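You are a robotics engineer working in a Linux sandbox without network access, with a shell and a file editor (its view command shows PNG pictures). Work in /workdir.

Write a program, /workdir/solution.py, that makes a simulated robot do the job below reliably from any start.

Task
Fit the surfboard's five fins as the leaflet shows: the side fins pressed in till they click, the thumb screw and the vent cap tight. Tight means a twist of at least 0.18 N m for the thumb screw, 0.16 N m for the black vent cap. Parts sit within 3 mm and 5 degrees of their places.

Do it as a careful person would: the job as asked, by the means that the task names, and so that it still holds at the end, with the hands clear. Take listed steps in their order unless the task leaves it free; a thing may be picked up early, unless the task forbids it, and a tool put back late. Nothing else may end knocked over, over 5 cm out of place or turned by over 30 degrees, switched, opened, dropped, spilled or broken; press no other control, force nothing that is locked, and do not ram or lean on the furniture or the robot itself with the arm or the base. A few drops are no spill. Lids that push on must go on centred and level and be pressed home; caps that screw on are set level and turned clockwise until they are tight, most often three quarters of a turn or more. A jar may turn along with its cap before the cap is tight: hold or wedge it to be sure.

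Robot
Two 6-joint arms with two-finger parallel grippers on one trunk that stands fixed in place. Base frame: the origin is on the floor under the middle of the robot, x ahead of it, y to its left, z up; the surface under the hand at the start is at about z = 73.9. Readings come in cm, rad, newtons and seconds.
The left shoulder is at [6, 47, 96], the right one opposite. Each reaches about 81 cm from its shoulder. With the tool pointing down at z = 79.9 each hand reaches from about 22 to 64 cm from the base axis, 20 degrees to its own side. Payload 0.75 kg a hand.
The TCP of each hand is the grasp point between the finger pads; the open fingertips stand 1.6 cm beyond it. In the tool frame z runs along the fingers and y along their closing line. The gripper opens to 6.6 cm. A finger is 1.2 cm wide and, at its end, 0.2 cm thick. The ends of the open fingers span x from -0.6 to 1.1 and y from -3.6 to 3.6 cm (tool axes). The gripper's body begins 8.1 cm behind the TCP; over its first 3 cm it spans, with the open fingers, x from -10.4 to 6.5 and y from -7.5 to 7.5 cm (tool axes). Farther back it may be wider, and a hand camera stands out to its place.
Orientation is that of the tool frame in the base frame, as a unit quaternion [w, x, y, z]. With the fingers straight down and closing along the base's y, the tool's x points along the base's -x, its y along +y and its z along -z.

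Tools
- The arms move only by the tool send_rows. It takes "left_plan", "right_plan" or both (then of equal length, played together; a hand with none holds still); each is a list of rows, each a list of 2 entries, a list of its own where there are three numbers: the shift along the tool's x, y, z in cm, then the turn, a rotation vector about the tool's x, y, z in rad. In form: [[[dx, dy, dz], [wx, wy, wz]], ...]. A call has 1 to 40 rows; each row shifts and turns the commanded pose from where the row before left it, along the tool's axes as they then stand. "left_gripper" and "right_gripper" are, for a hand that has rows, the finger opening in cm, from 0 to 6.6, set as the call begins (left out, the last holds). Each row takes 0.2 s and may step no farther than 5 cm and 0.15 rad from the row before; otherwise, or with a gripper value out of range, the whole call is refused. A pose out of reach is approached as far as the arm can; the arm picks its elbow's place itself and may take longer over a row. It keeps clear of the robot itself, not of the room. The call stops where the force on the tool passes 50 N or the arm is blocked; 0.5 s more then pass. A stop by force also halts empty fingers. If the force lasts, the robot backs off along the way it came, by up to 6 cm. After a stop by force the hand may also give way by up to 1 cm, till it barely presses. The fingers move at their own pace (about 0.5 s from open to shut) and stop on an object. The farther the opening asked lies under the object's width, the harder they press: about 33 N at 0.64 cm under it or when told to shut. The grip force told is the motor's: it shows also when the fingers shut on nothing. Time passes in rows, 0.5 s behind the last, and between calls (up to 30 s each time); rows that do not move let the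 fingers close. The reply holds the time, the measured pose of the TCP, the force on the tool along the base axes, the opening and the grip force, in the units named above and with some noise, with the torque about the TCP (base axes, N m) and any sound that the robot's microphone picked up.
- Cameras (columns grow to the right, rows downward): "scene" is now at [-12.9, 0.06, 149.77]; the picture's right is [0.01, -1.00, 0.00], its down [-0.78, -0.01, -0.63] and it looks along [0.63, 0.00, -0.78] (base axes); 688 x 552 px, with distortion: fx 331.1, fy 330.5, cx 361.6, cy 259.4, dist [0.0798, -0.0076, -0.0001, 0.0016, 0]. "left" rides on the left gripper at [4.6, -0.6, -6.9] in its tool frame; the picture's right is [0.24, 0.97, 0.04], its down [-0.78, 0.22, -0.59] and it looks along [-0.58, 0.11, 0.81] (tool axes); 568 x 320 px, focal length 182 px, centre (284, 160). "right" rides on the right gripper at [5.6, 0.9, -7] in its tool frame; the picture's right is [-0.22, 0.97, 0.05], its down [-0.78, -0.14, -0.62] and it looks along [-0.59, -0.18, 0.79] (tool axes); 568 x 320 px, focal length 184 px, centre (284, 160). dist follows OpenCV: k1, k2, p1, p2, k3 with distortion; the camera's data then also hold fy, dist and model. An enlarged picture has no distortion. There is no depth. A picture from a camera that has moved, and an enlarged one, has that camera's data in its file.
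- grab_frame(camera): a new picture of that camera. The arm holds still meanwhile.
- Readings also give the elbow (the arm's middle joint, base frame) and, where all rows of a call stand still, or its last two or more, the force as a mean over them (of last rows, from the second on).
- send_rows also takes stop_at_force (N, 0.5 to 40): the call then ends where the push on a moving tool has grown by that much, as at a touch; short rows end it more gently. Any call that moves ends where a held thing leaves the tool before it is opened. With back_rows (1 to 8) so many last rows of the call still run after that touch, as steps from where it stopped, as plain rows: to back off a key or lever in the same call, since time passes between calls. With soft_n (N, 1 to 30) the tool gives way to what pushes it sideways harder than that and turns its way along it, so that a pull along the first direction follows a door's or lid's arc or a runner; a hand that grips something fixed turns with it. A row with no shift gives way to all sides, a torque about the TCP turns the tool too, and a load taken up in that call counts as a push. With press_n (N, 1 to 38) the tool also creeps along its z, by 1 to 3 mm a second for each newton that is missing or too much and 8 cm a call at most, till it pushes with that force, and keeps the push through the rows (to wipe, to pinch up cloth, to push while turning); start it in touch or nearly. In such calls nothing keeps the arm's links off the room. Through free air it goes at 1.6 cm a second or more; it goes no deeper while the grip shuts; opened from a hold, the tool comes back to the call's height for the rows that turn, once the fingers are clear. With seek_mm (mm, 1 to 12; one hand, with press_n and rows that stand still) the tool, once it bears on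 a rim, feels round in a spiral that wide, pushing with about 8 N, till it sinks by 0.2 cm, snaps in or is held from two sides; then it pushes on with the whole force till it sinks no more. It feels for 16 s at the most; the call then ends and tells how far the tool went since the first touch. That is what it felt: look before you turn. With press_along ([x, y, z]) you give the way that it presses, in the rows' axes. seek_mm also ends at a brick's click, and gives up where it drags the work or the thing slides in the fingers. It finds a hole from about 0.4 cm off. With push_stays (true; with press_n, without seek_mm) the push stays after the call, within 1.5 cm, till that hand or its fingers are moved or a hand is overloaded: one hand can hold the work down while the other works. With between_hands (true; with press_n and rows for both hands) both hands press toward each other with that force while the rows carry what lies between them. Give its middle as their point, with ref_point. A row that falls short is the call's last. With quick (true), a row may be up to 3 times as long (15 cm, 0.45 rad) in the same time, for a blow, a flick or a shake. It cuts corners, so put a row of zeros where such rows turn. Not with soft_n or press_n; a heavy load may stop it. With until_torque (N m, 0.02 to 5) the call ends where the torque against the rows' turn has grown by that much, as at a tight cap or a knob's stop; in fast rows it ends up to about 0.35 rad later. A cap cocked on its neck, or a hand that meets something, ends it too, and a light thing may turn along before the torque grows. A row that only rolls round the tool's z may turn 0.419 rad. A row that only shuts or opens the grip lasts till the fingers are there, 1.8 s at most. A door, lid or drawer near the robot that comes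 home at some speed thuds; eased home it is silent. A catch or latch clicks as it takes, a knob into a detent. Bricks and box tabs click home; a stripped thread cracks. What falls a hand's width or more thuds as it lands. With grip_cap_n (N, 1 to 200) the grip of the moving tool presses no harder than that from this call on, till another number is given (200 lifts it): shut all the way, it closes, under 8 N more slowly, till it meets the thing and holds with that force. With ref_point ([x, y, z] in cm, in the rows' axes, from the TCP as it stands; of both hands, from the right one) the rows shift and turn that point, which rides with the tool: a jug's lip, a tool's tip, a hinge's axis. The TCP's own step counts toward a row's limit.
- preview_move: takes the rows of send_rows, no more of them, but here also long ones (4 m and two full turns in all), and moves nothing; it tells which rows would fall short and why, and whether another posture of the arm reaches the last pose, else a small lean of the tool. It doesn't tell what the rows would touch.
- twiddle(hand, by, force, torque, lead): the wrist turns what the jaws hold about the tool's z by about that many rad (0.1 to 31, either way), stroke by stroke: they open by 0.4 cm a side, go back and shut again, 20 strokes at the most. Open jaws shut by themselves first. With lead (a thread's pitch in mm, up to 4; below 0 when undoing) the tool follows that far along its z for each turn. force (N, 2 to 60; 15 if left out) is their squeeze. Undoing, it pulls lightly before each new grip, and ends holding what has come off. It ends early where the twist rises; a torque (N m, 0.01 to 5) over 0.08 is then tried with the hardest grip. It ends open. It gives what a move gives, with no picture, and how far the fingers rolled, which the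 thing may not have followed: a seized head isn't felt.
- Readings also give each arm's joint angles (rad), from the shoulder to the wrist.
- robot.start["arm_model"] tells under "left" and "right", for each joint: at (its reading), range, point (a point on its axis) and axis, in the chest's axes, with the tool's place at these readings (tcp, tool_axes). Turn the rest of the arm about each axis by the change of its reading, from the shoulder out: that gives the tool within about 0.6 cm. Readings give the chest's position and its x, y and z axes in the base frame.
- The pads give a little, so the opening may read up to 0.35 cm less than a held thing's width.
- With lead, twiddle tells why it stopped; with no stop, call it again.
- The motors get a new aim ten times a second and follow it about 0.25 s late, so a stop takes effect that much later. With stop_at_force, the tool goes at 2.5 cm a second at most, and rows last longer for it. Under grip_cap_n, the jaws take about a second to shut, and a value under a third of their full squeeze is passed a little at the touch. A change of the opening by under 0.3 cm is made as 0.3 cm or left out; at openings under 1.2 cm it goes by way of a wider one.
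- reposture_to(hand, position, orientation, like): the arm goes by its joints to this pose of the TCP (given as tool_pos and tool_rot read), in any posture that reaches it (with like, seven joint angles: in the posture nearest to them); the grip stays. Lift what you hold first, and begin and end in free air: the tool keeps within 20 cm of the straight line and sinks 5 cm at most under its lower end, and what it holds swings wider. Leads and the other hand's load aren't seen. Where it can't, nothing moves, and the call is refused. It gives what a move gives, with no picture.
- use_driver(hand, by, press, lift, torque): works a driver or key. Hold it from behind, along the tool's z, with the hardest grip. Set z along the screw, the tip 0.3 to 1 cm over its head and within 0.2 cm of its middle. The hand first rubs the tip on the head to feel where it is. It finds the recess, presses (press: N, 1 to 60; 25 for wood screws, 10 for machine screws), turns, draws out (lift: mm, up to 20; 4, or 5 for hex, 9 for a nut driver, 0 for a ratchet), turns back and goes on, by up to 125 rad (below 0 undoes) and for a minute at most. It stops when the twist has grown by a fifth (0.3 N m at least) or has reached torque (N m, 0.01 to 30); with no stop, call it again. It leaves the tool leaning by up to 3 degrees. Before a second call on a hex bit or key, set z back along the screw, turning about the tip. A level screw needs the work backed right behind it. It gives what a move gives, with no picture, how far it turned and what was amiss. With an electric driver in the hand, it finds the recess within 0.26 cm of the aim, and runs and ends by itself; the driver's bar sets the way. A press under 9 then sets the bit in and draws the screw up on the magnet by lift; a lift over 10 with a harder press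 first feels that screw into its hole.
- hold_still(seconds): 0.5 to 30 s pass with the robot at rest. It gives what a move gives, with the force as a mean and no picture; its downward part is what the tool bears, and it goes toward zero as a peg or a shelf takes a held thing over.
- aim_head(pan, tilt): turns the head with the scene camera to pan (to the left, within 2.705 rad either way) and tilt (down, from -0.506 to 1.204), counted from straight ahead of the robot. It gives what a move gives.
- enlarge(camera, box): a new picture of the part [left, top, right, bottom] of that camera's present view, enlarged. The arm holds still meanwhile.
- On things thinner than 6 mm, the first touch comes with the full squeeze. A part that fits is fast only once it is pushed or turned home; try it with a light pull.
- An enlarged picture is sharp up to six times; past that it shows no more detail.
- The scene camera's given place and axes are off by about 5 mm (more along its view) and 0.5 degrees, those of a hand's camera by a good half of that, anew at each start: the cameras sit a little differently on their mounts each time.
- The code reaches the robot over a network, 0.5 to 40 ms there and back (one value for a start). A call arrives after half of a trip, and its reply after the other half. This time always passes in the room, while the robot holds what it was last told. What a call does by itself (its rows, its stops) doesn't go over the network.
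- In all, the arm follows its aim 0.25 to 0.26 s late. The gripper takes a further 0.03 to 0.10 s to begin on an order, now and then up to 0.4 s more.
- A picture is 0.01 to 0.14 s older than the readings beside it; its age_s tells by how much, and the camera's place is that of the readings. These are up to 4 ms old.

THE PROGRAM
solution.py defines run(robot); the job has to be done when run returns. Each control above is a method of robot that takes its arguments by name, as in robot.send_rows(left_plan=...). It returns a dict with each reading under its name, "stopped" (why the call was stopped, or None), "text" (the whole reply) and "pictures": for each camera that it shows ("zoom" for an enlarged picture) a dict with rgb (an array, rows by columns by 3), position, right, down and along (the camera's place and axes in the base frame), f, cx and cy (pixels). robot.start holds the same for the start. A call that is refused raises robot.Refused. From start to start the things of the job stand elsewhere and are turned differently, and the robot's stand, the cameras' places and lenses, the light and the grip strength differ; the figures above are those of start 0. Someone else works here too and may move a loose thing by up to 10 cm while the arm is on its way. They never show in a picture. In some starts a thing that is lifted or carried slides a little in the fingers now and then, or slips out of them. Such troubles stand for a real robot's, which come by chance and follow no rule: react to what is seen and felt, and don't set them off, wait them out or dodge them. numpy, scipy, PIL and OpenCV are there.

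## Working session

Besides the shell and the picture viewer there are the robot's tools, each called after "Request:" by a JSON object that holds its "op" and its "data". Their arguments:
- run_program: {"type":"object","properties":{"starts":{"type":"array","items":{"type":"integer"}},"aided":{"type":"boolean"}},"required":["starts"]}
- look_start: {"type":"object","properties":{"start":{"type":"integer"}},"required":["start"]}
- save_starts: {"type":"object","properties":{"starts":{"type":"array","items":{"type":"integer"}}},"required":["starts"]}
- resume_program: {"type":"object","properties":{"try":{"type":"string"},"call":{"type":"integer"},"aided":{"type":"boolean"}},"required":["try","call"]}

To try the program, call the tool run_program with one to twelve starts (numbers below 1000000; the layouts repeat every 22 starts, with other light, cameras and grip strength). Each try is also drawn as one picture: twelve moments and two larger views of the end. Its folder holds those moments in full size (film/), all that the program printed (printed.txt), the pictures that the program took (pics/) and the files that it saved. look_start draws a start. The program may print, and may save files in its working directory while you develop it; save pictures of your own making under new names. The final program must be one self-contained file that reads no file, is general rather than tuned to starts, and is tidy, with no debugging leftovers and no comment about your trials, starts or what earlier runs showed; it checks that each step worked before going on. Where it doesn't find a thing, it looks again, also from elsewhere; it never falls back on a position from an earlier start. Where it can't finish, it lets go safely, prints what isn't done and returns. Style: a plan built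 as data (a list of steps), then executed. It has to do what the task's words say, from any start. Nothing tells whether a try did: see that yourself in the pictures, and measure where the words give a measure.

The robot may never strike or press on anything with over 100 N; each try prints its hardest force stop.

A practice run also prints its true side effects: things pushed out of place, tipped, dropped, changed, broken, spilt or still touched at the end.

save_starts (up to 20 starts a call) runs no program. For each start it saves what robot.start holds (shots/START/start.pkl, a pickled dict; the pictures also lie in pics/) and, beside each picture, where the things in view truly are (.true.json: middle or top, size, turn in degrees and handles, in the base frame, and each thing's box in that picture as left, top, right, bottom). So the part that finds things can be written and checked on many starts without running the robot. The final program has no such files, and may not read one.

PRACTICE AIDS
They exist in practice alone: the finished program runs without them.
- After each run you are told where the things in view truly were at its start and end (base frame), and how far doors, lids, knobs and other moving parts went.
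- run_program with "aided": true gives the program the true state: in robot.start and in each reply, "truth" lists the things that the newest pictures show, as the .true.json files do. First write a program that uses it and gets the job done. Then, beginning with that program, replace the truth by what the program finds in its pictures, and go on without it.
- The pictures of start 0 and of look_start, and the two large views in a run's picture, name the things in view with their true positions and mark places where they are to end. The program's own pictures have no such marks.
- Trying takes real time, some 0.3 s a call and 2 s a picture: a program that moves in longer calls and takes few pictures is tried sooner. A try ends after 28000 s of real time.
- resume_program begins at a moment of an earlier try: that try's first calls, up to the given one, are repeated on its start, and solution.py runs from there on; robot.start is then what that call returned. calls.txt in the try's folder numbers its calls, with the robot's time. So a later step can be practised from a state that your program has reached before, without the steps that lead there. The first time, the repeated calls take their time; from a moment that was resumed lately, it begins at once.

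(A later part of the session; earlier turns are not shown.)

```bash
cd /workdir && cat src/40_rig.py src/45_part.py; cat dev/e5.py; cat dev/build.sh
```

```text
# ---------------------------------------------------------------- calibration

BENCH_HEIGHT = 73.9


class Rig:
    """Both arms and the head camera, calibrated against the boxes of the strapped-down board."""

    # Stations from which a hand looks at the board: the place from the centre box, yaw, lean, side.
    STATIONS = {
        "left": [((-8, 12, 19), 180, 0, 0), ((-3, 15, 18), 130, 10, 0), ((0, 17, 17), 90, 0, 0),
                 ((-6, 14, 17), 180, 5, -30), ((-3, 12, 15), -130, 20, 0), ((-2, 14, 18), -90, 15, 0),
                 ((2, 18, 14), -90, 55, 0), ((6, 18, 13), -90, 35, -15), ((-7, 14, 11), -90, 35, 0)],
        "right": [((-15, -21, 22), -135, 0, 0), ((-11, -17, 21), -90, -10, 0), ((-9, -18, 23), 180, 0, 25),
                  ((-8, -16, 24), 135, 45, 15), ((-6, -13, 25), 90, 75, 0), ((-3, -12, 22), 90, 55, 0),
                  ((-7, -14, 24), 80, 62, -15)]}

    def __init__(self, robot):
        self.link = Link(robot)
        self.left, self.right = Arm(self.link, "left"), Arm(self.link, "right")
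        self.arms = {"left": self.left, "right": self.right}
        self.views = {side: Picture(side, robot.start["pictures"][side]) for side in self.arms}
        self.told_eyes = {side: arm.eye for side, arm in self.arms.items()}
        self.size, self.board, self.head = 1., None, None
        self.sightings, self.errors = [], np.zeros(47)
        self.carried = None

    def look(self, camera, points=None, most=6.):
        """A picture, enlarged round the points if any, with the camera's calibrated pose."""
        pose = self.head if camera == "scene" else self.arms[camera].pose() @ self.arms[camera].eye
        self.views[camera].pose = pose
        picture = self.link.picture(camera, None if points is None else self.views[camera].box_round(points, most))
        picture.pose = pose
        return picture

    def without_hands(self, picture):
        """The picture with the grippers' fingers blanked; for the head camera, all their parts."""
        for side, arm in self.arms.items():
            for loft in gripper_lofts(arm.reading("width"))[:4 if side == picture.camera else None]:
                if picture.camera in ("scene", side):
                    picture.hide(carry(arm.pose(), corners(loft)))
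        return picture

    def measure(self, bodies, where, arm=None, reaches=(.8, .5, .3, .15), least=.42):
        """Fit the bodies to new pictures of the head and the arm; give the first one's pose and correct the arm's."""
        points = np.concatenate([carry(body.pose, body.shape.points) for body in bodies])
        pictures = [self.look("scene", np.r_[points + 1.5, points - 1.5])]
        if arm:
            pictures.append(self.without_hands(self.look(arm.side)))
        eyes = fit_outlines(pictures, [*bodies, Body(Boxes(self.size), self.board)], reaches,
                            arm and {arm.side: (.15, .004)})
        if max(bodies[0].seen.values()) < least:
            raise Missing(f"the {bodies[0].shape.title} is not to be seen {where}")
        if arm:
            arm.local = arm.local + gap(arm.pose(), eyes[arm.side].pose @ inv(arm.eye))
        return bodies[0].pose

    def park(self, arm):
        """Take the hand up and out of the head camera's view of the work."""
        arm.travel(hand_pose(arm.shoulder + [24, 6, 12], 180), BENCH_HEIGHT + 29)

    def draw_back(self):
        """Take each hand that carries nothing off the work."""
        if self.carried and not self.carried.is_in(self.carried.arm):
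            self.carried = None
        for arm in self.arms.values():
            arm.relax()
            if not self.carried or self.carried.arm is not arm:
                if arm.reading("width") > .3:
                    arm.grip(min(6.6, arm.reading("width") + 1.3))
                arm.move(arm.reachable(backed(arm.pose(), 5), 0), 1.)
                self.park(arm)

    def find_board(self):
        for arm in self.arms.values():
            self.park(arm)
        for pan, tilt in ((.1, .85), (.4, .8), (-.2, .8)):
            self.link.act("aim_head", pan=pan, tilt=tilt)
            view = self.views["scene"] = self.link.picture("scene")
            self.head = view.told
            self.size, self.board = self.search_board(view)
            boxes = Boxes(self.size)
            picture = self.look("scene", carry(self.board, 1.15 * boxes.points + X))
            board = Body(boxes, self.board, (2, 2, 4, .01, .01, .1))
            fit_outlines([picture], [board], (1, .7, .4, .2))
            if board.seen["scene"] > .6:
                self.sight("scene", [picture], board.pose)
                self.first_board, self.first_size = self.board, self.size
                return self.adjust()
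        raise Trouble("the board's fin boxes are not to be seen")

    @staticmethod
    def search_board(view, cell=.35):
        """Match the boxes' pattern against the dark marks in a view from above."""
        plan = grid((15, -25), (90, 80), BENCH_HEIGHT + Boxes.HEIGHT, cell)
        green = np.nan_to_num(sample(view.rgb, view.project(plan))[..., 1])
        dark = cv2.morphologyEx(green, cv2.MORPH_BLACKHAT, np.ones((13, 13)))
        span = np.arange(-66, 67) * cell
        offsets = np.stack(np.broadcast_arrays(span[:, None], span, 0.), -1)
        best = (-1,)
        for size, yaw in itertools.product(np.arange(.86, 1.15, .025), rad(np.arange(-120, -59, 2))):
            spots = offsets @ turn(Z * yaw) / size - 9 * X
            pattern = sum((abs(spots[..., 0] - x) < length / 2) & (abs(spots[..., 1] - y) < width / 2)
                          for x, y, length, width in Boxes.PLACES.values())
            _, score, _, (column, row) = cv2.minMaxLoc(
                cv2.matchTemplate(dark, pattern.astype(np.float32), cv2.TM_CCOEFF_NORMED))
            if score > best[0]:
                best = score, size, upright(plan[row + 66, column + 66], yaw) @ frame(place=9 * size * X)
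        return best[1:]

    def sight(self, camera, pictures, board_pose):
        """Note where the pictures put their camera against the board, if they show enough of it."""
        board = Body(Boxes(self.size), board_pose)
        fit_outlines(pictures, [board], (1, .8, .5), {camera: (1, .05)})
        eye = fit_outlines(pictures, [board], (.4, .25, .12), {camera: (3, .1)})[camera]
        if board.seen[camera] < .3:
            return False
        pose = inv(board_pose) @ eye.pose
        pose[:3, 3] /= self.size
        doubt = eye.doubt + np.diag(np.repeat([.04, .002], 3) ** 2) * (camera in self.arms)
        joints = self.arms[camera].joints() if camera in self.arms else None
        self.sightings.append((camera, joints, pose, np.linalg.cholesky(inv(doubt)).T))
        return True

    def adjust(self):
        """Fit the board's pose and size and the errors of cameras and joints to all sightings."""
        per_arm = np.r_[.015, .015, .015, .05, .05, .05, 1e-5, .001, .002, .015, .015, 1e-5, [.2] * 3, [.003] * 3]
        spread = np.r_[5, 5, 5, .2, .1, .3, .3, .5, [.005] * 3, per_arm, per_arm]

        def take(errors):
            values = errors * spread
            self.board = nudged(self.first_board, np.r_[values[:3], 0, 0, values[3]])
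            self.size = self.first_size * (1 + values[4])
            self.head = self.views["scene"].told @ nudged(frame(), values[5:11])
            for (side, arm), own in zip(self.arms.items(), values[11:].reshape(2, 3, 6)):
                arm.offset, arm.flex, arm.eye = own[0], own[1], nudged(self.told_eyes[side], own[2])

        def misfit(errors):
            take(errors)
            misses = [errors, [(self.bench - BENCH_HEIGHT) / .8]]
            for camera, joints, pose, weights in self.sightings:
                arm = self.arms.get(camera)
                expected = arm.forward(joints + arm.hidden(joints)) @ arm.eye if arm else self.head
                miss = weights @ gap(expected, self.board @ frame(pose[:3, :3], pose[:3, 3] * self.size))
                misses.append(miss / (1 + miss @ miss / 25) ** .3)
            return np.concatenate(misses)

        self.errors = least_squares(misfit, self.errors, ftol=1e-4, max_nfev=25).x
        take(self.errors)

    @property
    def bench(self):
        return self.board[2, 3] - Boxes.HEIGHT * self.size

    def seat(self, name):
        """The pose of a box's mouth."""
        return self.board @ frame(place=self.size * np.r_[Boxes.PLACES[name][:2], 0])

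    def over_board(self, points, margin=0.):
        """Which points lie over or under the board, widened by the margin."""
        x, y, _ = carry(inv(self.board), points).T
        return abs(y) - margin < self.size * np.interp((x - margin) / self.size, *np.transpose(Boxes.HALF_WIDTHS), right=-99)

    def calibrate(self, side):
        """Look at the board from several stations and learn how the arm's readings are off."""
        arm, count = self.arms[side], 0
        for place, *angles in self.STATIONS[side]:
            pose = arm.reachable(hand_pose(self.board[:3, 3] + place, *angles), .1)
            if arm.leeway(pose) < .05:
                continue
            arm.move(pose, grip=6.6)
            if self.sight_board(arm):
                count += 1
                if count in (1, 3):
                    self.adjust()
        if count < 4:
            raise Trouble(f"the {side} hand's camera does not find the board")
        self.adjust()
        self.park(arm)

    def sight_board(self, arm):
        boxes, picture = Boxes(self.size), self.without_hands(self.look(arm.side))
        swings = rad(list(itertools.product(np.arange(-11, 11.1, 1), np.arange(-11, 11.1, 1), np.arange(-8, 9, 2))))
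        turned = np.tile(np.eye(4), (len(swings), 1, 1))
        turned[:, :3, :3] = turn(swings)
        best = turned[boxes.contrast(picture, turned @ inv(picture.pose) @ self.board).argmax()]
        seeming = carry(picture.pose @ best @ inv(picture.pose) @ self.board, 1.1 * boxes.points + X)
        pictures, box = [picture], picture.box_round(seeming)
        if box[2] - box[0] < .6 * picture.size[0]:
            pictures.append(self.without_hands(self.look(arm.side, seeming)))
        for each in pictures:
            each.pose = each.pose @ inv(best)
        return self.sight(arm.side, pictures, self.board)


# ---------------------------------------------------------------- handling

class Part:
    """A loose thing: where it stands, or where it sits in the hand that holds it."""

    def __init__(self, rig, shape, pose):
        self.rig, self.shape, self.arm, self.seat = rig, shape, None, pose

    @property
    def pose(self):
        return self.arm.pose() @ self.seat if self.arm else self.seat

    def put(self, pose, arm=None):
        self.arm, self.seat = arm, inv(arm.pose()) @ pose if arm else pose

    def hand_for(self, pose):
        """Where the hand has to be for the part to have that pose."""
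        return pose @ inv(self.seat)

    def is_in(self, arm):
        return arm.reading("width") > .6 * self.shape.thick

    def check_hold(self, arm):
        if not self.is_in(arm):
            raise Trouble(f"the {arm.side} hand does not hold the {self.shape.title}")

    def clasp(self, arm):
        pose = self.pose
        arm.grip(0)
        self.check_hold(arm)
        self.put(pose, arm)

    def release(self, opening):
        arm, self.rig.carried = self.arm, None
        self.put(self.pose)
        arm.relax()
        arm.grip(opening)

    def depth(self, mouth):
        """How far the part is below the pose in which it just meets its hole."""
        return mouth[2, 3] - self.pose[2, 3]

    def bear(self, mouth, force, deeper, aside=(0, 0)):
        goal = shifted(mouth, np.r_[aside, -self.depth(mouth) - deeper])
        self.arm.bear([self.hand_for(goal)], force, mouth[:3, 3] - self.shape.depth * Z)
        self.check_hold(self.arm)

    def sink(self, mouth, enough, aside=(0, 0)):
        """Lower the part lightly till it rests on something; tell whether it has sunk enough first."""
        force = 0
        for _ in range(16):
            before = self.depth(mouth)
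            self.bear(mouth, force, .25, aside)
            if self.depth(mouth) > enough:
                return True
            if self.depth(mouth) < before + .08:
                force += 2.5
                if force > 5 or self.arm.reading("contact_force")[2] > 5:
                    break
        return False

    def feel_in(self, mouth, enough, spread):
        """Lower the part into its hole; where it meets the rim, try again beside that."""
        angles = 2.4 * np.arange(8)
        for aside in spread * np.linspace(0, 1, 8)[:, None] * np.c_[np.cos(angles), np.sin(angles)]:
            self.arm.move(self.hand_for(shifted(mouth, np.r_[aside, -self.depth(mouth)])), .3, within=.07)
            if self.sink(mouth, enough, aside):
                return True
            self.bear(mouth, 0, -.25, aside)
        return False

    def lift_off(self, mouth, height):
        self.bear(mouth, 0, -.2)
        self.arm.move(self.hand_for(shifted(mouth, height * Z)), .5)

    def set_down(self, place):
        """Lower the part onto the surface at that place, and let go."""
        goal = frame(self.pose[:3, :3], place + self.shape.depth * Z)
        self.arm.travel(self.arm.reachable(self.hand_for(shifted(goal, 2 * Z))), place[2] + 18)
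        self.sink(frame(goal[:3, :3], np.r_[self.pose[:2, 3], goal[2, 3]]), 1.5)
        self.release(min(6.6, self.shape.thick + 2))




def _wrap(cls,name,after):
    f=getattr(cls,name)
    def g(s,*a,**k):
        v=f(s,*a,**k); after(s,v,*a,**k); return v
    setattr(cls,name,g)
_wrap(Part,'bear',lambda s,v,mouth,force,deeper,aside=(0,0): dbg('#%d'%SPY.n,'f',force,np.array(aside) if any(aside) else '',g6(gap(mouth,s.pose)),'F',np.round(s.arm.reading('contact_force')).astype(int)))
_wrap(Part,'sink',lambda s,v,mouth,*a: dbg('sink',s.shape.name,v,s.depth(mouth)))
_wrap(Part,'clasp',lambda s,v,arm: dbg('take #%d'%SPY.n,s.shape.name,arm.side,p6(s.seat),arm.reading('width')))
def _stroke(s,knob,torque,felt,f=KnobWork.stroke):
    n,p,q=len(felt),knob.pose[:3,3],knob.arm.joints()[5]; f(s,knob,torque,felt); dbg('stroke',q-knob.arm.joints()[5],carry(inv(knob.arm.pose()),p),'h',s.height-s.rig.board[2,3],*[round(100*x) for x in felt[n:]])
KnobWork.stroke=_stroke
_wrap(KnobWork,'see_held',lambda s,v,kn: dbg('held #%d'%SPY.n,p6(kn.seat),'local',g6(kn.arm.local),'yaw',np.degrees(yaw_of(kn.arm.pose()))))
_wrap(KnobWork,'plan_move',lambda s,v,*a: dbg('plan',v[0],p6(v[1]),carry(inv(s.rig.board),v[2][:3,3])))
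_wrap(FinWork,'see_held',lambda s,v,fin: dbg('held #%d'%SPY.n,p6(inv(fin.seat)),'local',g6(s.rig.left.local)))
_wrap(FinWork,'set_in',lambda s,v,fin,box: dbg('in',box,'tilt',np.degrees(tilt_of(v))))
_wrap(FinWork,'way_out',lambda s,v,*a: dbg('drawn',norm(gap(v[0],v[1])[:3])))
_wrap(FinWork,'misfit',lambda s,v,shape,box: dbg('final',box,v is not None and g6((v.reshape(2,3)@s.rig.board[:3,:3]).ravel()),s.clicked))
_pt=FinWork.press_on_top
def _press(s,*a):
    b=Arm.bear
    def bb(arm,goals,force,point): b(arm,goals,force,point); dbg('top',force,(arm.pose()@frame(place=(.3,0,1.65)))[:3,3]-point,arm.reading('contact_force'))
    Arm.bear=bb
    try: _pt(s,*a)
    finally: Arm.bear=b
FinWork.press_on_top=_press
def run(robot):
    if CK: r,w,k,first=restore()
    else: r=Rig(robot); w=FinWork(r); k=KnobWork(r,w); first=0
    for i,(title,action,args) in list(enumerate(make_plan(r,w,k)))[first:]:
        if i>2: ck(title[:22],r,w,k,i)
        def act(*a):
            try: action(*a)
            except Trouble as t: dbg('TROUBLE #%d'%SPY.n,t,[f.name for f in _tb.extract_tb(t.__traceback__)][1:]); raise
        dbg('STEP #%d'%SPY.n,title)
        if not carry_out(r,title,act,args): let_go(r); print('GAVE UP',title); return dbg('GAVE UP')
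        if i==2: show_cal(r)
    dbg('DONE'); print('DONE')
#!/bin/bash
# build.sh [experiment.py [checkpoint]]  -> dev build ;  build.sh final -> clean build
cd /workdir
if [ "$1" = final ]; then cat src/[0-9]*.py > solution.py
else (cat src/[0-9]*.py; [ -n "$1" ] && cat "$1"; cat dev/dbg.py; [ -n "$2" ] && echo "CK='$(cat $2)'" || echo "CK=None") > solution.py; fi
(cat src/[0-9]*.py) > dev/lib.py
python -c "import ast;ast.parse(open('solution.py').read())"
```

```bash
cd /workdir && cat src/30_picture.py src/35_board.py src/37_shapes.py
```

```text
# ---------------------------------------------------------------- pictures

class Picture:
    """A picture and its camera; pose is the camera's, as told at first and corrected later."""

    def __init__(self, camera, data):
        self.camera, self.rgb = camera, np.array(data["rgb"], np.float32, order="C")
        left, _, right = np.linalg.svd(np.array([data["right"], data["down"], data["along"]]).T)
        self.told = self.pose = frame(left @ right, data["position"])
        self.focal = np.array([data["f"], data.get("fy", data["f"])])
        self.centre = np.array([data["cx"], data["cy"]]) - .5
        self.dist = data.get("dist")
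        self.size = np.array(self.rgb.shape[1::-1])

    def pixels(self, seen):
        """Pixels of points given in the camera's frame."""
        flat = seen[..., :2] / np.maximum(seen[..., 2:], .05)
        if self.dist is not None:
            k1, k2, p1, p2, k3 = self.dist
            square = np.minimum((flat ** 2).sum(-1, keepdims=True), 3)
            flat = (flat * (1 + square * (k1 + square * (k2 + square * k3))
                            + 2 * (flat @ [p2, p1])[..., None]) + square * [p2, p1])
        return flat * self.focal + self.centre

    def project(self, points):
        return self.pixels((points - self.pose[:3, 3]) @ self.pose[:3, :3])

    def rays(self, pixels):
        flat = (pixels - self.centre) / self.focal
        return unit(np.concatenate([flat, np.ones_like(flat[..., :1])], -1) @ self.pose[:3, :3].T)

    def slopes(self, points):
        """How the points' pixels change as the points move: n by 2 by 3."""
        steps = self.project(points[:, None] + .01 * np.eye(3)) - self.project(points)[:, None]
        return steps.transpose(0, 2, 1) / .01

    def box_round(self, points, most=6.):
        """The box to enlarge so that it shows the points."""
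        pixels = np.clip(self.project(points), 0, self.size)
        low, high = pixels.min(0), pixels.max(0)
        half = self.size / 2 * np.clip(((high - low) / self.size).max(), 1 / most, .98)
        middle = np.clip((low + high) / 2, half, self.size - half - 1)
        return [int(value) for value in (*(middle - half), *(middle + half))]

    def hide(self, points):
        """Blank what the hull of the points covers."""
        seen = carry(inv(self.pose), points)
        pixels = self.pixels(seen[seen[:, 2] > .5]).round().astype(np.int32)
        if len(pixels) > 2:
            cv2.fillConvexPoly(self.rgb, cv2.convexHull(pixels), (np.nan,) * 3)


def sample(image, pixels):
    """The image's values at the pixels; not a number outside it."""
    flat = np.clip(pixels.reshape(-1, 2), -9, 9999).astype(np.float32)
    block = np.resize(flat, (len(flat) // 1024 + 1, 1024, 2))
    values = cv2.remap(image, block, None, cv2.INTER_LINEAR, borderValue=(np.nan,) * 4)
    return values.reshape(-1, *image.shape[2:])[:len(flat)].reshape(pixels.shape[:-1] + image.shape[2:])


def blurred(image, sigma):
    return cv2.GaussianBlur(image, (0, 0), sigma)


def find_edges(picture, points, normals, reach, fitting):
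    """Seek each outline point's edge across the outline, up to reach cm away.

    fitting(inside, outside) rates the colours on both sides from 0 to 1. Gives which points
    have an edge, the edges' pixels and the directions sought in."""
    slopes, starts = picture.slopes(points), picture.project(points)
    sight = points - picture.pose[:3, 3]
    along = unit(np.einsum("nij,nj->ni", slopes, np.cross(sight, normals)))
    across = along[:, ::-1] * [1, -1]
    per_cm = np.einsum("ni,nij,nj->n", across, slopes, normals)
    across *= np.sign(per_cm)[:, None]
    span = np.clip(reach * picture.focal[0] / norm(sight, axis=1), 2, 70)
    steps = np.arange(-np.ceil(span.max()) - 5, np.ceil(span.max()) + 5.1, .5)
    lines = starts[:, None] + steps[:, None] * across[:, None]
    colours = sum(sample(picture.rgb, lines + k * along[:, None]) for k in (-1, 0, 1)) / 3
    inside, outside = colours[:, 2:-14], colours[:, 14:-2]
    change = np.nan_to_num(norm(colours[:, 10:-6] - colours[:, 6:-10], axis=2))
    peak = (change >= np.roll(change, 1, 1)) & (change >= np.roll(change, -1, 1))
    near = np.maximum(1 - .6 * (steps[8:-8] / span[:, None]) ** 2, 0) * (abs(steps[8:-8]) <= span[:, None])
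    fit = np.nan_to_num(fitting(inside, outside))
    score = peak * (fit > .3) * (change > 8) * fit * np.sqrt(change) * near
    rows, best = np.arange(len(points)), score.argmax(1)
    window = colours[rows[:, None], best[:, None] + np.arange(3, 14)]
    first, jump = window[:, :2].mean(1), window[:, -2:].mean(1) - window[:, :2].mean(1)
    share = np.einsum("nkc,nc->nk", window[:, 2:-2] - first[:, None], jump) / ((jump ** 2).sum(1) + 1)[:, None]
    fine = 1.75 - np.clip(share, -.2, 1.2).sum(1) / 2
    found = (score[rows, best] > 0) & (abs(fine) < 1.2) & (sight @ picture.pose[:3, 2] > .5)
    return found, starts + (steps[best + 8] + fine)[:, None] * across, across


class Body:
    """Something whose pose is fitted, expected near a pose with a spread (cm and rad) on its axes."""

    def __init__(self, shape, pose, spread=None):
        self.shape, self.pose, self.expected = shape, pose, pose
        self.spread = None if spread is None else np.repeat(spread, 6 // len(spread))
        self.seen, self.doubt = {}, None


def fit_outlines(pictures, bodies, reaches, camera_spread=None):
    """Move the free bodies, and the cameras named in camera_spread, till outlines lie on edges.

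    Each body's seen then holds, by camera, the share of its outline that lies on an edge, and
    doubt its pose's covariance. Gives the free cameras as bodies."""
    cameras = {p.camera: Body(None, p.pose, camera_spread[p.camera])
               for p in pictures if p.camera in (camera_spread or {})}
    free = [body for body in (*bodies, *cameras.values()) if body.spread is not None]
    column = {body: slice(6 * k, 6 * k + 6) for k, body in enumerate(free)}
    prior = np.zeros((6 * len(free),) * 2)
    for body in free:
        axes = np.kron(np.eye(2), body.expected[:3, :3])
        prior[column[body], column[body]] = axes @ np.diag(body.spread ** -2.) @ axes.T
    for reach in reaches:
        matches = []
        for picture, body in itertools.product(pictures, bodies):
            points, normals = body.shape.outline(carry(inv(body.pose), picture.pose[:3, 3]))
            found, edges, across = find_edges(picture, carry(body.pose, points), normals @ body.pose[:3, :3].T,
                                              reach, body.shape.fitting)
            matches.append((picture, body, points[found], edges[found], across[found], len(points)))
        for attempt in range(5):
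            normal = prior.copy()
            pull = prior @ np.concatenate([gap(body.pose, body.expected) for body in free])
            for body in bodies:
                body.seen = {}
            for picture, body, points, edges, across, count in matches:
                places = carry(body.pose, points)
                slope = np.einsum("ni,nij->nj", across, picture.slopes(places))
                miss = ((edges - picture.project(places)) * across).sum(1)
                per_cm = picture.focal[0] / norm(places - picture.pose[:3, 3], axis=1)
                noise = np.hypot(.4, body.shape.ROUGH * per_cm)
                tolerance = np.maximum(noise, reach * per_cm * .5 * .7 ** attempt)
                weight = .15 / noise ** 2 / (1 + (miss / tolerance / 1.5) ** 2) ** 2
                slopes = np.zeros((len(points), len(prior)))
                for mover, sign in ((body, 1), (cameras.get(picture.camera), -1)):
                    if mover in column:
                        slopes[:, column[mover]] = sign * np.c_[slope, np.cross(places - mover.pose[:3, 3], slope)]
                normal += slopes.T @ (slopes * weight[:, None])
                pull += slopes.T @ (miss * weight)
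                share = (abs(miss) < 2.5 * noise).sum() / count
                body.seen[picture.camera] = max(share, body.seen.get(picture.camera, 0))
            doubt = inv(normal)
            for body in free:
                body.pose = nudged(body.pose, (doubt @ pull)[column[body]])
                body.doubt = doubt[column[body], column[body]]
            for picture in pictures:
                if picture.camera in cameras:
                    picture.pose = cameras[picture.camera].pose
    return cameras


# ---------------------------------------------------------------- the things' shapes
# Measures are in cm at size 1. A thing's x points to the board's tail and its z up.

class Boxes:
    """The black boxes in the board's face; the origin is the middle of the centre fin's."""

    ROUGH = .01
    HEIGHT = 9.2        # of the face over the bench
    PLACES = {"centre": (0, 0, 12.8, 2.27), "screw": (-10, 0, 2.27, 1.97), "vent": (-23.5, 0, 2.76, 2.46),
              "far rear": (-4.5, 11.2, 6.45, 2.02), "near rear": (-4.5, -11.2, 6.45, 2.02),
              "far front": (-17.5, 15, 8.47, 2.02), "near front": (-17.5, -15, 8.47, 2.02)}
    HALF_WIDTHS = [(-90, 25), (-28, 22), (-10, 19), (0, 16), (7, 13), (12.8, 10)]

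    def __init__(self, size):
        points, normals = [], []
        for (x, y, length, width), sign in itertools.product(self.PLACES.values(), (1, -1)):
            for t in np.linspace(.3 - length / 2, length / 2 - .3, int(length / .35)):
                points.append((x + t, y + sign * width / 2, 0))
                normals.append(sign * Y)
            for t in np.array([-.8, -.6, -.4, .4, .6, .8]) * width / 2:
                points.append((x + sign * length / 2, y + t, 0))
                normals.append(sign * X)
        self.points, self.normals = size * np.array(points), np.array(normals)

    def outline(self, eye):
        along = np.cross(Z, self.normals)
        normals = unit(np.cross(self.points - eye, along))
        return self.points, normals * np.sign((normals * self.normals).sum(1))[:, None]

    @staticmethod
    def fitting(inside, outside):
        face = np.percentile(np.nan_to_num(outside[..., 1]), 85)
        return 1. * ((outside[..., 1] > np.maximum(1.4 * inside[..., 1] + 15, .55 * face))
                     & (outside[..., 1] > .95 * outside[..., 0]) & (inside[..., 0] < 1.4 * inside[..., 2] + 12))

    def contrast(self, picture, poses):
        """How well the boxes show, for each of the board's poses in the camera's frame."""
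        green = blurred(picture.rgb[..., 1], 1.2)
        sides = [sample(green, picture.pixels((self.points[::3] + k * self.normals[::3])
                                              @ poses[:, :3, :3].transpose(0, 2, 1) + poses[:, None, :3, 3]))
                 for k in (-.6, .6, -2.9)]
        return np.nan_to_num(np.minimum(sides[1], sides[2]) - sides[0]).clip(-10, 80).mean(1)


def rim(line, across, half, radius=0., step=.3):
    """Both edges of a slab's rim: rows of place, outward normal, face normal and rounding."""
    rows = []
    for start, end in itertools.pairwise(np.asarray(line, float)):
        outward, count = unit(np.cross(end - start, across)), int(norm(end - start) / step) + 1
        for k, side in itertools.product(range(count), (1, -1)):
            place = start + (end - start) * (k + .5) / count - radius * outward + side * (half - radius) * across
            rows.append([*place, *outward, *(side * across), radius])
    return rows


def ring(middle, radius, count=24):
    angles = np.linspace(0, 2 * np.pi, count + 1)[:, None]
    return middle + radius / np.cos(np.pi / count) * (np.cos(angles) * X + np.sin(angles) * Y)


def ramp(values, zero, one):
    return np.clip((values - zero) / (one - zero), 0, 1)


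def weighted_median(values, weights):
    order = np.argsort(values)
    return values[order[np.searchsorted(np.cumsum(weights[order]), weights.sum() / 2)]]


def hue_purity_light(colours):
    red, green, blue = np.moveaxis(colours, -1, 0)
    light = colours.max(-1)
    hue = np.degrees(np.arctan2(3 ** .5 * (green - blue), 2 * red - green - blue))
    return hue, (light - colours.min(-1)) / (light + 8), light


class Solid:
    """A shape given by its edges. CREASES tells whether edges inside its outline show too."""

    ROUGH, CREASES = .02, False

    def __init__(self, name, size, edges):
        self.name, self.size = name, size
        edges = np.array(edges)
        self.points, self.rounding = size * edges[:, :3], size * edges[:, 9]
        self.outward, self.faces = edges[:, 3:6], edges[:, 6:9]

    def outline(self, eye):
        """The points of the outline seen from eye, and their normals across the view."""
        rim_seen, face_seen = (((eye - self.points) * normals).sum(1) - self.rounding
                               for normals in (self.outward, self.faces))
        shown = (rim_seen * face_seen < 0) | (self.CREASES & (face_seen > 0))
        normals = unit(np.cross(eye - self.points, np.cross(self.outward, self.faces)))
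        normals *= np.sign((normals * (self.outward + (rim_seen * face_seen < 0)[:, None] * self.faces)).sum(1))[:, None]
        return (self.points + self.rounding[:, None] * normals)[shown], normals[shown]

    def fitting(self, inside, outside):
        return ramp(norm(inside - outside, axis=-1), 4, 24)


class Fin(Solid):
    """The origin is the middle of the tab's top."""

    # The blade's outline from the foot of its leading edge on, in shares of its base and height.
    BLADE = np.array([(-.491, 0), (-.128, .56), (-.065, .646), (.018, .726), (.113, .791), (.51, .988),
                      (.574, 1.001), (.649, .986), (.736, .927), (.735, .882), (.581, .742), (.523, .658),
                      (.454, .462), (.436, .376), (.436, .278), (.488, 0)])
    # Base, height, thickness, the tab's length, depth and thickness, and the hue.
    KINDS = {"red": [12.63, 13.33, .79, 11.07, 1.58, .65, 2], "orange": [10.89, 11.06, .645, 6.9, 1.4, .45, 19],
             "yellow": [8.24, 8.4, .645, 4.9, 1.4, .45, 48]}
    PLATE = -11, -5.1, .89, .38     # of the red fin: from, to, half width, thickness

    def __init__(self, name, size, seated=False):
        base, height, thick, length, depth, tab, self.hue = self.KINDS[name]
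        end = 0 if seated else length / 2
        edges = rim(np.insert([(-end, 0), *(self.BLADE * (base, height)), (end, 0)], 1, 0, 1), Y, thick / 2, .19)
        if not seated:
            foot = np.array([(1, 0, -.1), (1, 0, -1), (-1, 0, -1), (-1, 0, -.1)]) * (length / 2, 0, depth)
            edges += rim(foot, Y, tab / 2, .1, .2)
        if name == "red":
            front, back, half, plate = self.PLATE
            sides = np.array([(back, half), (front, half), (front, -half), (back, -half)])
            edges += rim(np.insert(sides, 2, plate / 2, 1), Z, plate / 2, .03)
        super().__init__(name, size, edges)
        self.base, self.height, self.thick, self.depth = size * np.array([base, height, thick, depth])
        self.seated, self.title = seated, f"{name} fin"

    def spot(self, along, up):
        return np.array([along * self.base, 0, up * self.height])

    def filled(self):
        """Points all over the fin."""
        return np.linspace(self.points[::3], self.spot(.15, .4), 3, endpoint=False).reshape(-1, 3)

    def likeness(self, colours):
        hue, purity, light = hue_purity_light(colours)
        return ramp(abs(hue - self.hue), 20, 13) * ramp(purity, .35, .9) * ramp(light, 25, 90)

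    def fitting(self, inside, outside):
        """Colours are rated against the fin's own, which is the commonest fin-like one inside."""
        inner = np.nan_to_num(inside[:, :inside.shape[1] // 2 + 1]).reshape(-1, 3)
        weights = self.likeness(inner) ** 2
        own_hue, own_purity, _ = (weighted_median(values, weights) for values in hue_purity_light(inner))

        def rating(colours):
            hue, purity, light = hue_purity_light(colours)
            return ramp(abs(hue - own_hue), 22, 6) * ramp(purity / (own_purity + .01), .15, .9) * ramp(light, 25, 70)

        return ramp(rating(inside) - rating(outside), 0, .4)


class Knob(Solid):
    """The thumb screw or the vent cap; the origin is the middle of its head."""

    ROUGH = .04
    # The head's radius and height, how far below its middle the tip is, and that middle over the holder's top.
    KINDS = {"screw": [1.22, 1.25, 2.58, 1.18], "vent": [1.38, 1.38, 1.9, .82]}
    TITLES = {"screw": "thumb screw", "vent": "vent cap"}

    def __init__(self, name, size):
        radius, height = self.KINDS[name][:2]
        super().__init__(name, size, rim(ring(0 * Z, radius, 36), Z, height / 2, .05))
        self.radius, self.height, self.depth, self.stored = size * np.array(self.KINDS[name])
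        self.CREASES, self.thick, self.title = name == "screw", 2 * self.radius, self.TITLES[name]

    def likeness(self, colours):
        _, purity, light = hue_purity_light(colours)
        return ramp(light, 110, 60) if self.name == "vent" else ramp(purity, .4, .2)

    def fitting(self, inside, outside):
        if self.name == "screw":
            return super().fitting(inside, outside)
        return ramp(outside.max(-1) / (inside.max(-1) + 5), 1.1, 2) * ramp(inside.max(-1), 150, 90)


class Block(Solid):
    """The screw holder; the origin is the middle of its top, with the vent cap toward x."""

    CREASES = True
    LENGTH, WIDTH, HEIGHT = 12, 5, 2.4
    SEATS = {"screw": -3, "vent": 3}

    def __init__(self, size):
        round_top = np.array([(1, 1, -1), (-1, 1, -1), (-1, -1, -1), (1, -1, -1), (1, 1, -1)])
        super().__init__("screw holder", size, rim(round_top * (self.LENGTH, self.WIDTH, self.HEIGHT) / 2, Z, self.HEIGHT / 2))
        self.thick, self.depth, self.title = size * self.WIDTH, size * self.HEIGHT, self.name
        self.colour = None      # of its top, once it has been seen

    def likeness(self, colours):
        return ramp(norm(colours - self.colour, axis=-1), 60, 10)


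def search(parts, picture, places, turns, margin=.4):
    """The score and pose of the best of all places and turns for a group of shapes with their poses."""
    maps = {shape: blurred(shape.likeness(picture.rgb).astype(np.float32), 1.) for shape, _ in parts}

    def scores(axes, spots, count, apart):
        total = 0
        for shape, seat in parts:
            pose = frame(axes) @ seat
            points, normals = shape.outline(carry(inv(pose), picture.pose[:3, 3] - spots.mean(0)))
            some = np.linspace(0, len(points) - 1, count + 2).astype(int)[1:-1]
            inside, outside = (sample(maps[shape], picture.project(carry(pose, (points + k * normals)[some]) + spots[:, None]))
                               for k in (-apart, apart))
            total = total + np.nan_to_num(inside - outside).mean(1) / len(parts)
        return total

    best = -1, None
    for axes in turns:
        likely = places[np.argsort(scores(axes, places, 8, 1.5 * margin))[-100:]]
        fine = scores(axes, likely, 40, margin)
        if fine.max() > best[0]:
            best = fine.max(), frame(axes, likely[fine.argmax()])
    return best


def grid(low, high, height, cell):
    xs, ys = (np.arange(a, b + 1e-6, cell) for a, b in zip(low, high))
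    return np.stack(np.broadcast_arrays(xs[:, None], ys, height), -1)
```

```bash
cd /workdir/dev && ls ../runs | tail -15; cat ed.py; cat dbg.py; cat t6.py; grep -n "TROUBLE\|STEP\|GAVE" ../runs/020_start5/out.txt | tail -14
```

```text
019_start5
019_start6
019_start7
020_start0
020_start1
020_start11
020_start12
020_start14
020_start18
020_start19
020_start2
020_start21
020_start5
020_start7
020_start9
def sub(f,old,new,count=1):
    p='/workdir/'+f if '/' in f else __import__('glob').glob('/workdir/src/'+f+'*')[0]; s=open(p).read()
    assert old in s,(f,old[:60]); open(p,'w').write(s.replace(old,new) if count==0 else s.replace(old,new,count))
def between(f,a,b,new):
    p='/workdir/'+f if '/' in f else __import__('glob').glob('/workdir/src/'+f+'*')[0]; s=open(p).read()
    i=s.index(a); j=s.index(b,i+1) if b else len(s); open(p,'w').write(s[:i]+new+s[j:])


# ================= development only
import pickle as _pk, time as _time, os as _os, traceback as _tb
np.set_printoptions(precision=2, suppress=True, linewidth=250)
_out = None
def dbg(*a):
    global _out
    if _out is None: _out = open('out.txt', 'w')
    print(' '.join(' '.join(('%.2f' % x) if isinstance(x, float) else str(x) for x in a).split()), file=_out, flush=True)
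def g6(v): return str(np.asarray(v[:3])) + str(np.degrees(v[3:]).round(1))
def p6(M): return str(M[:3, 3]) + str(Rotation.from_matrix(M[:3, :3]).as_euler('ZYX', True).round(1))
class Spy:
    def __init__(s, robot):
        s._r = robot; s.start = robot.start; s.Refused = robot.Refused; s.n = 0; s.truth = robot.start.get('truth'); s.log = []
    def __getattr__(s, name):
        def call(**kw):
            r = getattr(s._r, name)(**kw); s.n += 1
            if r.get('truth') is not None: s.truth = r['truth']
            k = dict(r); k['pictures'] = {c: {a: (cv2.imencode('.jpg', b, [cv2.IMWRITE_JPEG_QUALITY, 97, cv2.IMWRITE_JPEG_SAMPLING_FACTOR, cv2.IMWRITE_JPEG_SAMPLING_FACTOR_444])[1] if a == 'rgb' else b) for a, b in p.items()} for c, p in r.get('pictures', {}).items()}
            s.log.append((name, kw, k))
            if name not in ('grab_frame', 'enlarge'):
                extra = [l for l in r['text'].split('\n') if not l.startswith(('left_', 'right_', 'chest', 'head', 'clock', 'left joints', 'right joints'))]
                if extra: dbg('   #%d' % s.n, name, extra)
            return r
        return call
SPY = None
_fit = fit_outlines
_fits = []
def fit_outlines(pictures, bodies, reaches, camera_spread=None):
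    before = [p.pose for p in pictures]; start = [b.pose for b in bodies]
    cams = _fit(pictures, bodies, reaches, camera_spread)
    if SPY: _fits.append(dict(n=SPY.n, pics=[(p.n, p.camera, b, p.pose) for p, b in zip(pictures, before)], reaches=reaches, cs=camera_spread,
        bodies=[(type(b.shape).__name__, getattr(b.shape, 'name', '')+'!'*getattr(b.shape,'seated',0), getattr(b.shape, 'size', None), s0, b.pose, b.spread, dict(b.seen)) for b, s0 in zip(bodies, start)]))
    return cams
_pi = Picture.__init__
def _pinit(s, camera, data): _pi(s, camera, data); s.n = SPY.n if SPY else 0
Picture.__init__ = _pinit
_bi = Boxes.__init__
def _binit(s, size): _bi(s, size); s.size = size
Boxes.__init__ = _binit
def st(arm, tag=''):
    dbg('#%d' % SPY.n, tag, arm.side[0], arm.pose()[:3, 3], 'lead', (arm.lead * 1e3).round().astype(int), 'F', arm.reading('contact_force'), 'T', arm.reading('ft_torque'), 'w', arm.reading('width'), arm.reading('finger_force'))
def tr(name):
    return [(t['centre'], t.get('yaw'), t.get('tilt'), t['foot_top_z']) for t in (SPY.truth or []) if name in t['name']]
_run = run
def run(robot):
    global SPY
    SPY = Spy(robot)
    try: _run(SPY)
    except Exception: dbg(_tb.format_exc()); print(_tb.format_exc().strip().split(chr(10))[-1])
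    finally:
        dbg('cpu', _time.process_time()); _pk.dump(dict(start=robot.start, log=SPY.log, fits=_fits), open('log.pkl', 'wb'))
def show_cal(r,full=False):
    dbg('size',round(r.size,4)*100,'board',p6(r.board),'bench',r.bench,'head',r.errors[5:11])
    for s,a in r.arms.items(): dbg(s,'off',np.degrees(a.offset),'flex',np.degrees(a.flex),'eye',g6(gap(r.told_eyes[s],a.eye)))
    res=[]
    for camera,joints,pose,w in r.sightings:
        arm=r.arms.get(camera); e=arm.forward(joints+arm.hidden(joints))@arm.eye if arm else r.head
        m=gap(e,r.board@frame(pose[:3,:3],pose[:3,3]*r.size)); res.append('%s%.1f'%(camera[0],norm(w@m)))
    dbg('res',*res)
import io as _io, base64 as _b64, zlib as _zl
class _P(_pk.Pickler):
    def persistent_id(s, o):
        if isinstance(o, Spy): return 'SPY'
        if isinstance(o, type) and globals().get(o.__name__) is o and o.__module__ == __name__: return o.__name__
        if isinstance(o, np.ndarray) and o.ndim == 3 and o.size > 1e5: return 'NONE'
class _U(_pk.Unpickler):
    def persistent_load(s, k): return None if k == 'NONE' else globals()[k]
def ck(tag, *objs):
    f = _io.BytesIO(); _P(f).dump((SPY.n + SPY.base, objs)); open('ck_%d_%s.bin' % (SPY.n + SPY.base, tag.replace(' ', '_')), 'wb').write(_b64.b64encode(_zl.compress(f.getvalue())))
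def restore():
    SPY.base, objs = _U(_io.BytesIO(_zl.decompress(_b64.b64decode(CK)))).load(); return objs
Spy.base = 0
from ld import *
import sys,re
for run in sys.argv[1:]:
    L=load(run); print('==',run); last=None; roll=[0,0]; held=False; q=0
    for n,(name,kw,rep) in enumerate(L['log'],1):
        if name in('send_rows','hold_still'):
            q2=rep['left_joint angles'][6]
            if 'left_gripper' in kw: held=kw['left_gripper']==0
            elif held: roll[q2>q]+=q2-q
            q=q2
        if name=='enlarge':
            for t in rep.get('truth') or []:
                if 'thumb' in t['name']:
                    v=(t['centre'],t.get('yaw'),t.get('tilt'),t['foot_top_z'])
                    if v!=last and (last is None or abs(roll[0])>.3): print(n,v,'rolled',np.degrees(roll).round(0)); roll=[0,0]
                    last=v
3:STEP #28 calibrate the right arm
8:STEP #50 set the red centre fin in
28:STEP #119 seat the red centre fin
30:STEP #122 bring the screw holder within reach
40:STEP #167 set the thumb screw in
57:STEP #228 tighten the thumb screw
77:STEP #437 set the vent cap in
86:STEP #483 tighten the vent cap
96:STEP #562 put the screw holder back
99:TROUBLE #586 the screw holder is not to be seen where it was ['return_holder', 'move_holder', 'see_holder', 'measure']
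100:TROUBLE #597 the screw holder is not to be seen where it was ['return_holder', 'move_holder', 'see_holder', 'measure']
101:TROUBLE #608 the screw holder is not to be seen where it was ['return_holder', 'move_holder', 'see_holder', 'measure']
102:TROUBLE #619 the screw holder is not to be seen where it was ['return_holder', 'move_holder', 'see_holder', 'measure']
107:GAVE UP
```

```bash
cd /workdir/dev && for s in 0 2 7 12 1; do echo "== $s"; grep "^stroke\|STEP.*tighten" ../runs/020_start$s/out.txt | cut -c1-220; done
```

```text
== 0
STEP #210 tighten the thumb screw
stroke 5.72 [ 0.35 -0. 0.99] h 1.80
stroke 5.72 [0.19 0.03 1.42] h 1.73
stroke 5.70 [ 0.2 -0.02 1.56] h 1.66
stroke 5.72 [ 0.17 -0.01 1.51] h 1.60
stroke 5.72 [0.2 0.02 1.43] h 1.53
stroke 5.72 [0.11 0.01 1.48] h 1.46 9 12 10 12 11 11 18 15 9 13 8 12 11 10 13 13 17 11 20 10 15 13 9 9 11 17 18 17 22 15 14 15 11 11 19 15 20 18
stroke 0.88 [ 0.61 -0. 1.32] h 1.42 12 16 19 22 19 18 17 16 10 16 15 16 16 20 23 23 22 21 21 19 19 11 20 21 22 19 19
stroke 1.19 [-0.21 0.03 1.29] h 1.42 13 16 17 13 10 19 20 26 21 20 19 16 16 17 13 15 17 21 22 20 22 14 18 16 12 12 14 15 20 19 20 17 13 9
stroke 0.80 [ 0.56 -0.02 1.41] h 1.42 18 17 19 20 27 22 17 10 12 16 20 21 25 22 25 25 27 23 13 15 16 22 12 23 23 18
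stroke 1.49 [0.4 0.01 1.36] h 1.41 18 17 17 24 17 22 27 24 16 15 15 10 11 16 20 25 21 19 24 21 12 14 13 21 23 22 23 22 24 17 9 9 16 19 22 24 16 22 24 18 12 7 11 18 26
stroke 0.72 [ 0.56 -0.03 1.4 ] h 1.42 13 10 13 16 17 21 18 25 17 11 8 10 21 21 15 20 21 18 15 14
stroke 1.39 [0.24 0.02 1.14] h 1.42 24 17 15 14 17 22 18 22 22 26 23 19 23 23 16 13 14 24 21 21 24 20 23 18 18 7 15 20 21 22 24 20 26 20 19 11 14 13 19 24 21 21 25 18 19
stroke 1.31 [ 0.56 -0.01 1.24] h 1.41 24 23 25 23 19 14 13 17 17 21 22 19 23 22 17 17 16 14 18 16 21 24 27 25 24 18 21 16 17 20 23 23 28 25 21 22 23 25 23 18 11 17 23 22 24
stroke 1.10 [ 0.47 -0.01 1.22] h 1.42 16 23 19 19 21 18 16 13 15 22 19 22 24 19 15 15 15 15 21 22 24 26 21 23 22 20 19 20 15 17 22 18 24 22 25 24
STEP #765 tighten the vent cap
stroke 5.71 [0.16 0.04 1.03] h 1.06
stroke 5.72 [ 0.21 -0. 1.21] h 0.94
stroke 4.93 [0.16 0.03 1.1 ] h 0.79 25 27 29 29 30 27 34 28 27 27 25 19 20 17 19 18 24 31 28 30 28 27 35 30 27 34 29 28 32 29 27 24 25 24 19 20 22 27 24 34 23 25 32 31 33
stroke 0.29 [ 0.3 -0.02 1.31] h 0.70 30 25 21 19 17 24 21 26 25 28 27 36 26 29 35 28 32 33 33 34
== 2
STEP #221 tighten the thumb screw
stroke 5.71 [ 0.25 -0.02 1.13] h 2.01
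stroke 5.72 [ 0.08 -0.03 1.42] h 1.93
stroke 5.72 [0.12 0.01 1.13] h 1.86
stroke 5.72 [ 0.39 -0.05 1.05] h 1.79
stroke 5.73 [ 0.19 -0.02 1.69] h 1.73
stroke 5.72 [ 0.1 -0.04 1.63] h 1.65
stroke 5.73 [ 0.14 -0.02 1.4 ] h 1.58
stroke 5.74 [0.11 0.01 1.46] h 1.52 6 8 12 8 9 11 8 18 10 3 8
stroke 1.62 [0.54 0.08 1.21] h 1.47 9 11 14 15 16 13 19 13 11 20 12 16 14 15 16 17 14 16 20 15 17 17 15 13 19 10 18 17 22 18 18 22 19 19 16 16 16 19 11 17 17 20 23 19 25
stroke 0.71 [0.63 0.05 1.28] h 1.46 20 21 22 23 13 23 17 14 14 15 20 20 16 21 18 23 24 19 21 16 14 15
stroke 1.44 [0.1 0.04 1.3 ] h 1.45 16 11 18 19 24 19 23 26 20 18 17 6 17 17 19 17 22 20 19 26 14 15 12 12 18 20 23 22 19 22 23 22 18 8 14 19 22 21 20 27 23 23 22 16 12
stroke 1.41 [0.16 0.08 1.36] h 1.46 21 21 19 20 15 14 12 16 19 20 22 25 21 22 18 17 16 14 14 22 27 19 25 22 20 19 12 13 12 25 21 21 17 24 19 18 20 8 15 20 21 23 24 22 23
stroke 0.77 [0.63 0.02 1.29] h 1.45 19 19 25 26 21 27 21 24 21 20 9 15 18 18 23 24 24 26 26 21 23 19 20 17 17 22 20
stroke 1.25 [0.01 0.06 1.32] h 1.46 14 18 16 30 22 27 27 24 25 23 14 16 15 14 20 25 22 25 23 26 19 22 19 10 17 22 24 24 25 26 25 18 19 14 17 18 21 22 27 28 26 24 27 17 23
stroke 0.58 [0.54 0. 1.3 ] h 1.46 22 11 18 19 22 28 24 25 26 21 18 14 19 15 15 22 21 25 23 26
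STEP #734 tighten the vent cap
stroke 5.72 [ 0.21 -0.01 1.09] h 1.13
stroke 5.73 [ 0.24 -0.03 1.26] h 1.01
stroke 5.73 [ 0.28 -0.01 1.24] h 0.86
stroke 0.73 [ 0.23 -0.07 1.26] h 0.74 15 15 18 24 23 24 21 23 22 28 21 28 27 29 27 27 37 28 36 29 37 36 31 29 36 29 39 39 34 34
== 7
STEP #221 tighten the thumb screw
stroke 5.71 [ 0.23 -0.01 1.16] h 2.11
stroke 5.72 [ 0.19 -0.02 1.42] h 2.01
stroke 5.73 [ 0.13 -0.04 1.06] h 1.93
stroke 5.72 [0.16 0.03 1.29] h 1.86
stroke 5.72 [ 0.24 -0.01 1.1 ] h 1.81
stroke 5.72 [ 0.19 -0.04 1.35] h 1.73
stroke 5.72 [ 0.24 -0.02 1.68] h 1.64
stroke 5.72 [ 0.19 -0.02 1.29] h 1.57 12 13 14 15 20 12 22 24 15 12 11 11 10 16 15 15 16 16 19 21 15 22 18
stroke 1.31 [ 0.29 -0.05 1.13] h 1.52 22 21 21 22 21 23 19 21 19 18 18 19 19 16 22 21 20 24 24 22 21 21 25 23 20 21 18 12 15 25 18 25 21 23 23 26 23 21 23 21 17 17 17 18 19
stroke 1.00 [-0.17 -0.04 1.24] h 1.51 20 24 25 21 25 25 23 22 26 22 22 20 18 19 18 22 22 21 26 19 24 21 31 19 14 18 18 22 24 19 28 24 24 22 24 24 27 18
stroke 1.08 [ 0.23 -0.06 1.84] h 1.51 16 15 18 11 19 18 25 23 26 22 15 17 15 11 20 21 21 24 27 18 19 20 13 13 10 24 24 21 24 27 22 18 17 7
stroke 1.00 [ 0.02 -0.01 1.62] h 1.52 20 24 22 16 12 11 21 24 23 26 24 21 15 12 11 16 21 24 24 25 21 25 15 16 7 19 18 22 25 24 25 20 17
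stroke 0.64 [-0.05 -0.04 1.23] h 1.52 21 19 22 22 12 19 22 24 24 23 31 27 21 24 26 27 19 17 15 19 21 24 24 29
STEP #649 tighten the vent cap
stroke 5.72 [0.31 0.02 1.09] h 1.26
stroke 5.72 [0.24 0.02 1.06] h 1.13
stroke 5.72 [0.11 0.02 1.28] h 1.00
stroke 4.28 [0.22 0.04 1.06] h 0.85 15 18 23 12 22 16 15 23 25 28 31 36 26 35 34 30 36 33 27 41 35 38 29 40 37 33 34
== 12
STEP #257 tighten the thumb screw
stroke 5.71 [ 0.29 -0.01 1.05] h 1.82
stroke 5.71 [0.3 0.01 1.08] h 1.76
stroke 5.73 [ 0.24 -0.01 1.48] h 1.71
stroke 5.71 [ 0.23 -0.02 1.49] h 1.63
stroke 5.70 [0.15 0. 1.42] h 1.56
stroke 5.55 [ 0.12 -0. 1.08] h 1.48 9 9 12 9 11 15 8 14 17 14 11 10 9 13 17 12 12 15 17 19 14 19 14 18 10 9 8 17 14 23 18 19 14 19 18 12 11 7 17 17 23 18 20 17 17
stroke 1.08 [0.1 0. 1.55] h 1.45 9 17 16 14 14 21 19 21 19 16 13 10 13 18 16 20 18 18 17 16 14 12 17 18 18 17 19 15 16 18
stroke 0.97 [ 0.78 -0.05 0.97] h 1.43 21 21 18 21 16 22 13 19 21 23 20 20 26 23 24 27 24 22 22 21 18 12 19 16 21 26 24 26 24 26 20 27 22 20 24
stroke 1.40 [ 0.44 -0.05 1.54] h 1.44 17 13 17 20 18 23 22 20 19 18 15 16 11 17 22 17 23 18 22 13 14 15 13 20 15 26 23 21 17 20 13 13 21 21 22 18 27 21 17 13 15 14
stroke 1.46 [ 0.31 -0.03 1.44] h 1.44 24 22 21 19 15 15 22 26 25 23 20 20 22 19 15 14 14 22 20 24 24 23 21 15 14 9 13 22 18 19 24 22 15 18 12 10 13 16 23 23 23 19 11 11 12
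stroke 1.45 [ 0.43 -0.04 1.6 ] h 1.47 18 18 13 9 12 18 14 21 15 20 16 10 10 13 16 18 23 22 16 16 16 3 13 14 14 20 20 15 14 7 13 13 18 21 17 15 12 8
stroke 1.05 [ 0.55 -0.03 1.43] h 1.46 24 21 19 16 14 15 11 15 23 21 25 22 24 14 18 14 14 18 18 22 21 23 20 16 13 5 15 14 20 24 23 18
stroke 1.38 [0.06 0.02 1.35] h 1.45 17 24 21 20 18 15 16 18 15 20 26 24 23 18 22 14 16 13 14 25 24 23 23 22 23 19 19 12 12 21 19 18 22 24 19 21 21 11 15 16 22 27 22 27 22
stroke 0.93 [ 0.45 -0.05 1.56] h 1.45 18 17 24 20 14 11 12 17 18 21 21 21 22 19 17 12 15 18 21 18 19 22 20 18 13 8 10
stroke 0.67 [-0.14 -0. 1.28] h 1.46 16 21 24 25 22 18 23 14 14 15 18 22 22 22 27 21 21 23 20 15 9 17
stroke 1.10 [ 0.47 -0.04 1.43] h 1.45 16 19 23 20 21 18 12 11 17 13 18 19 27 17 16 21 12 11 15 19 25 20 21 22 19 16 11 8 12 17 21 24
STEP #891 tighten the vent cap
stroke 5.73 [0.16 0.04 1.07] h 1.14
stroke 5.70 [0.28 0.03 1.27] h 1.01
stroke 5.72 [0.19 0.02 1.08] h 0.88
stroke 1.61 [ 0.3 -0.01 1.25] h 0.74 11 12 17 13 11 22 19 23 21 25 27 30 27 30 36 25 39 35 34 28 35 29 35 36 35 34
== 1
STEP #212 tighten the thumb screw
stroke 5.72 [0.19 0.02 1.25] h 1.79
stroke 5.72 [0.2 0.02 1.25] h 1.72
stroke 5.71 [0.19 0.03 1.27] h 1.65
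stroke 5.72 [0.17 0.04 1.17] h 1.59
stroke 5.73 [0.25 0.01 1.26] h 1.52
stroke 3.99 [0.14 0.04 1.38] h 1.46 10 7 11 13 12 15 14 14 15 19 20 16 18 21 21 18 19 21 14 18 15 18 15 18 20 13 14 17 19 21 18 20 23 18 21 16 19 19 23 20 23 15 16 23 26
stroke 0.77 [ 0.11 -0.05 1.32] h 1.43 24 25 28 29 24 28 25 27 28 27 28 29 29 25 29 28 29 29 27 29 30 30 28 26 31 31 25 27 28 30 29 24 30 18 24 31 26 25 29 29 31 31 29 28 29
stroke 0.21 [ 0.33 -0.04 1.23] h 1.43 26 26 25 26 32 27 29 29 31 23 29 34
STEP #465 tighten the vent cap
stroke 5.74 [0.13 0.07 1.12] h 1.08
stroke 5.72 [0.16 0.08 0.99] h 0.96
stroke 5.74 [0.23 0.03 1.19] h 0.83
stroke 0.53 [0.25 0.04 1.25] h 0.70 14 41 40 42 40
```

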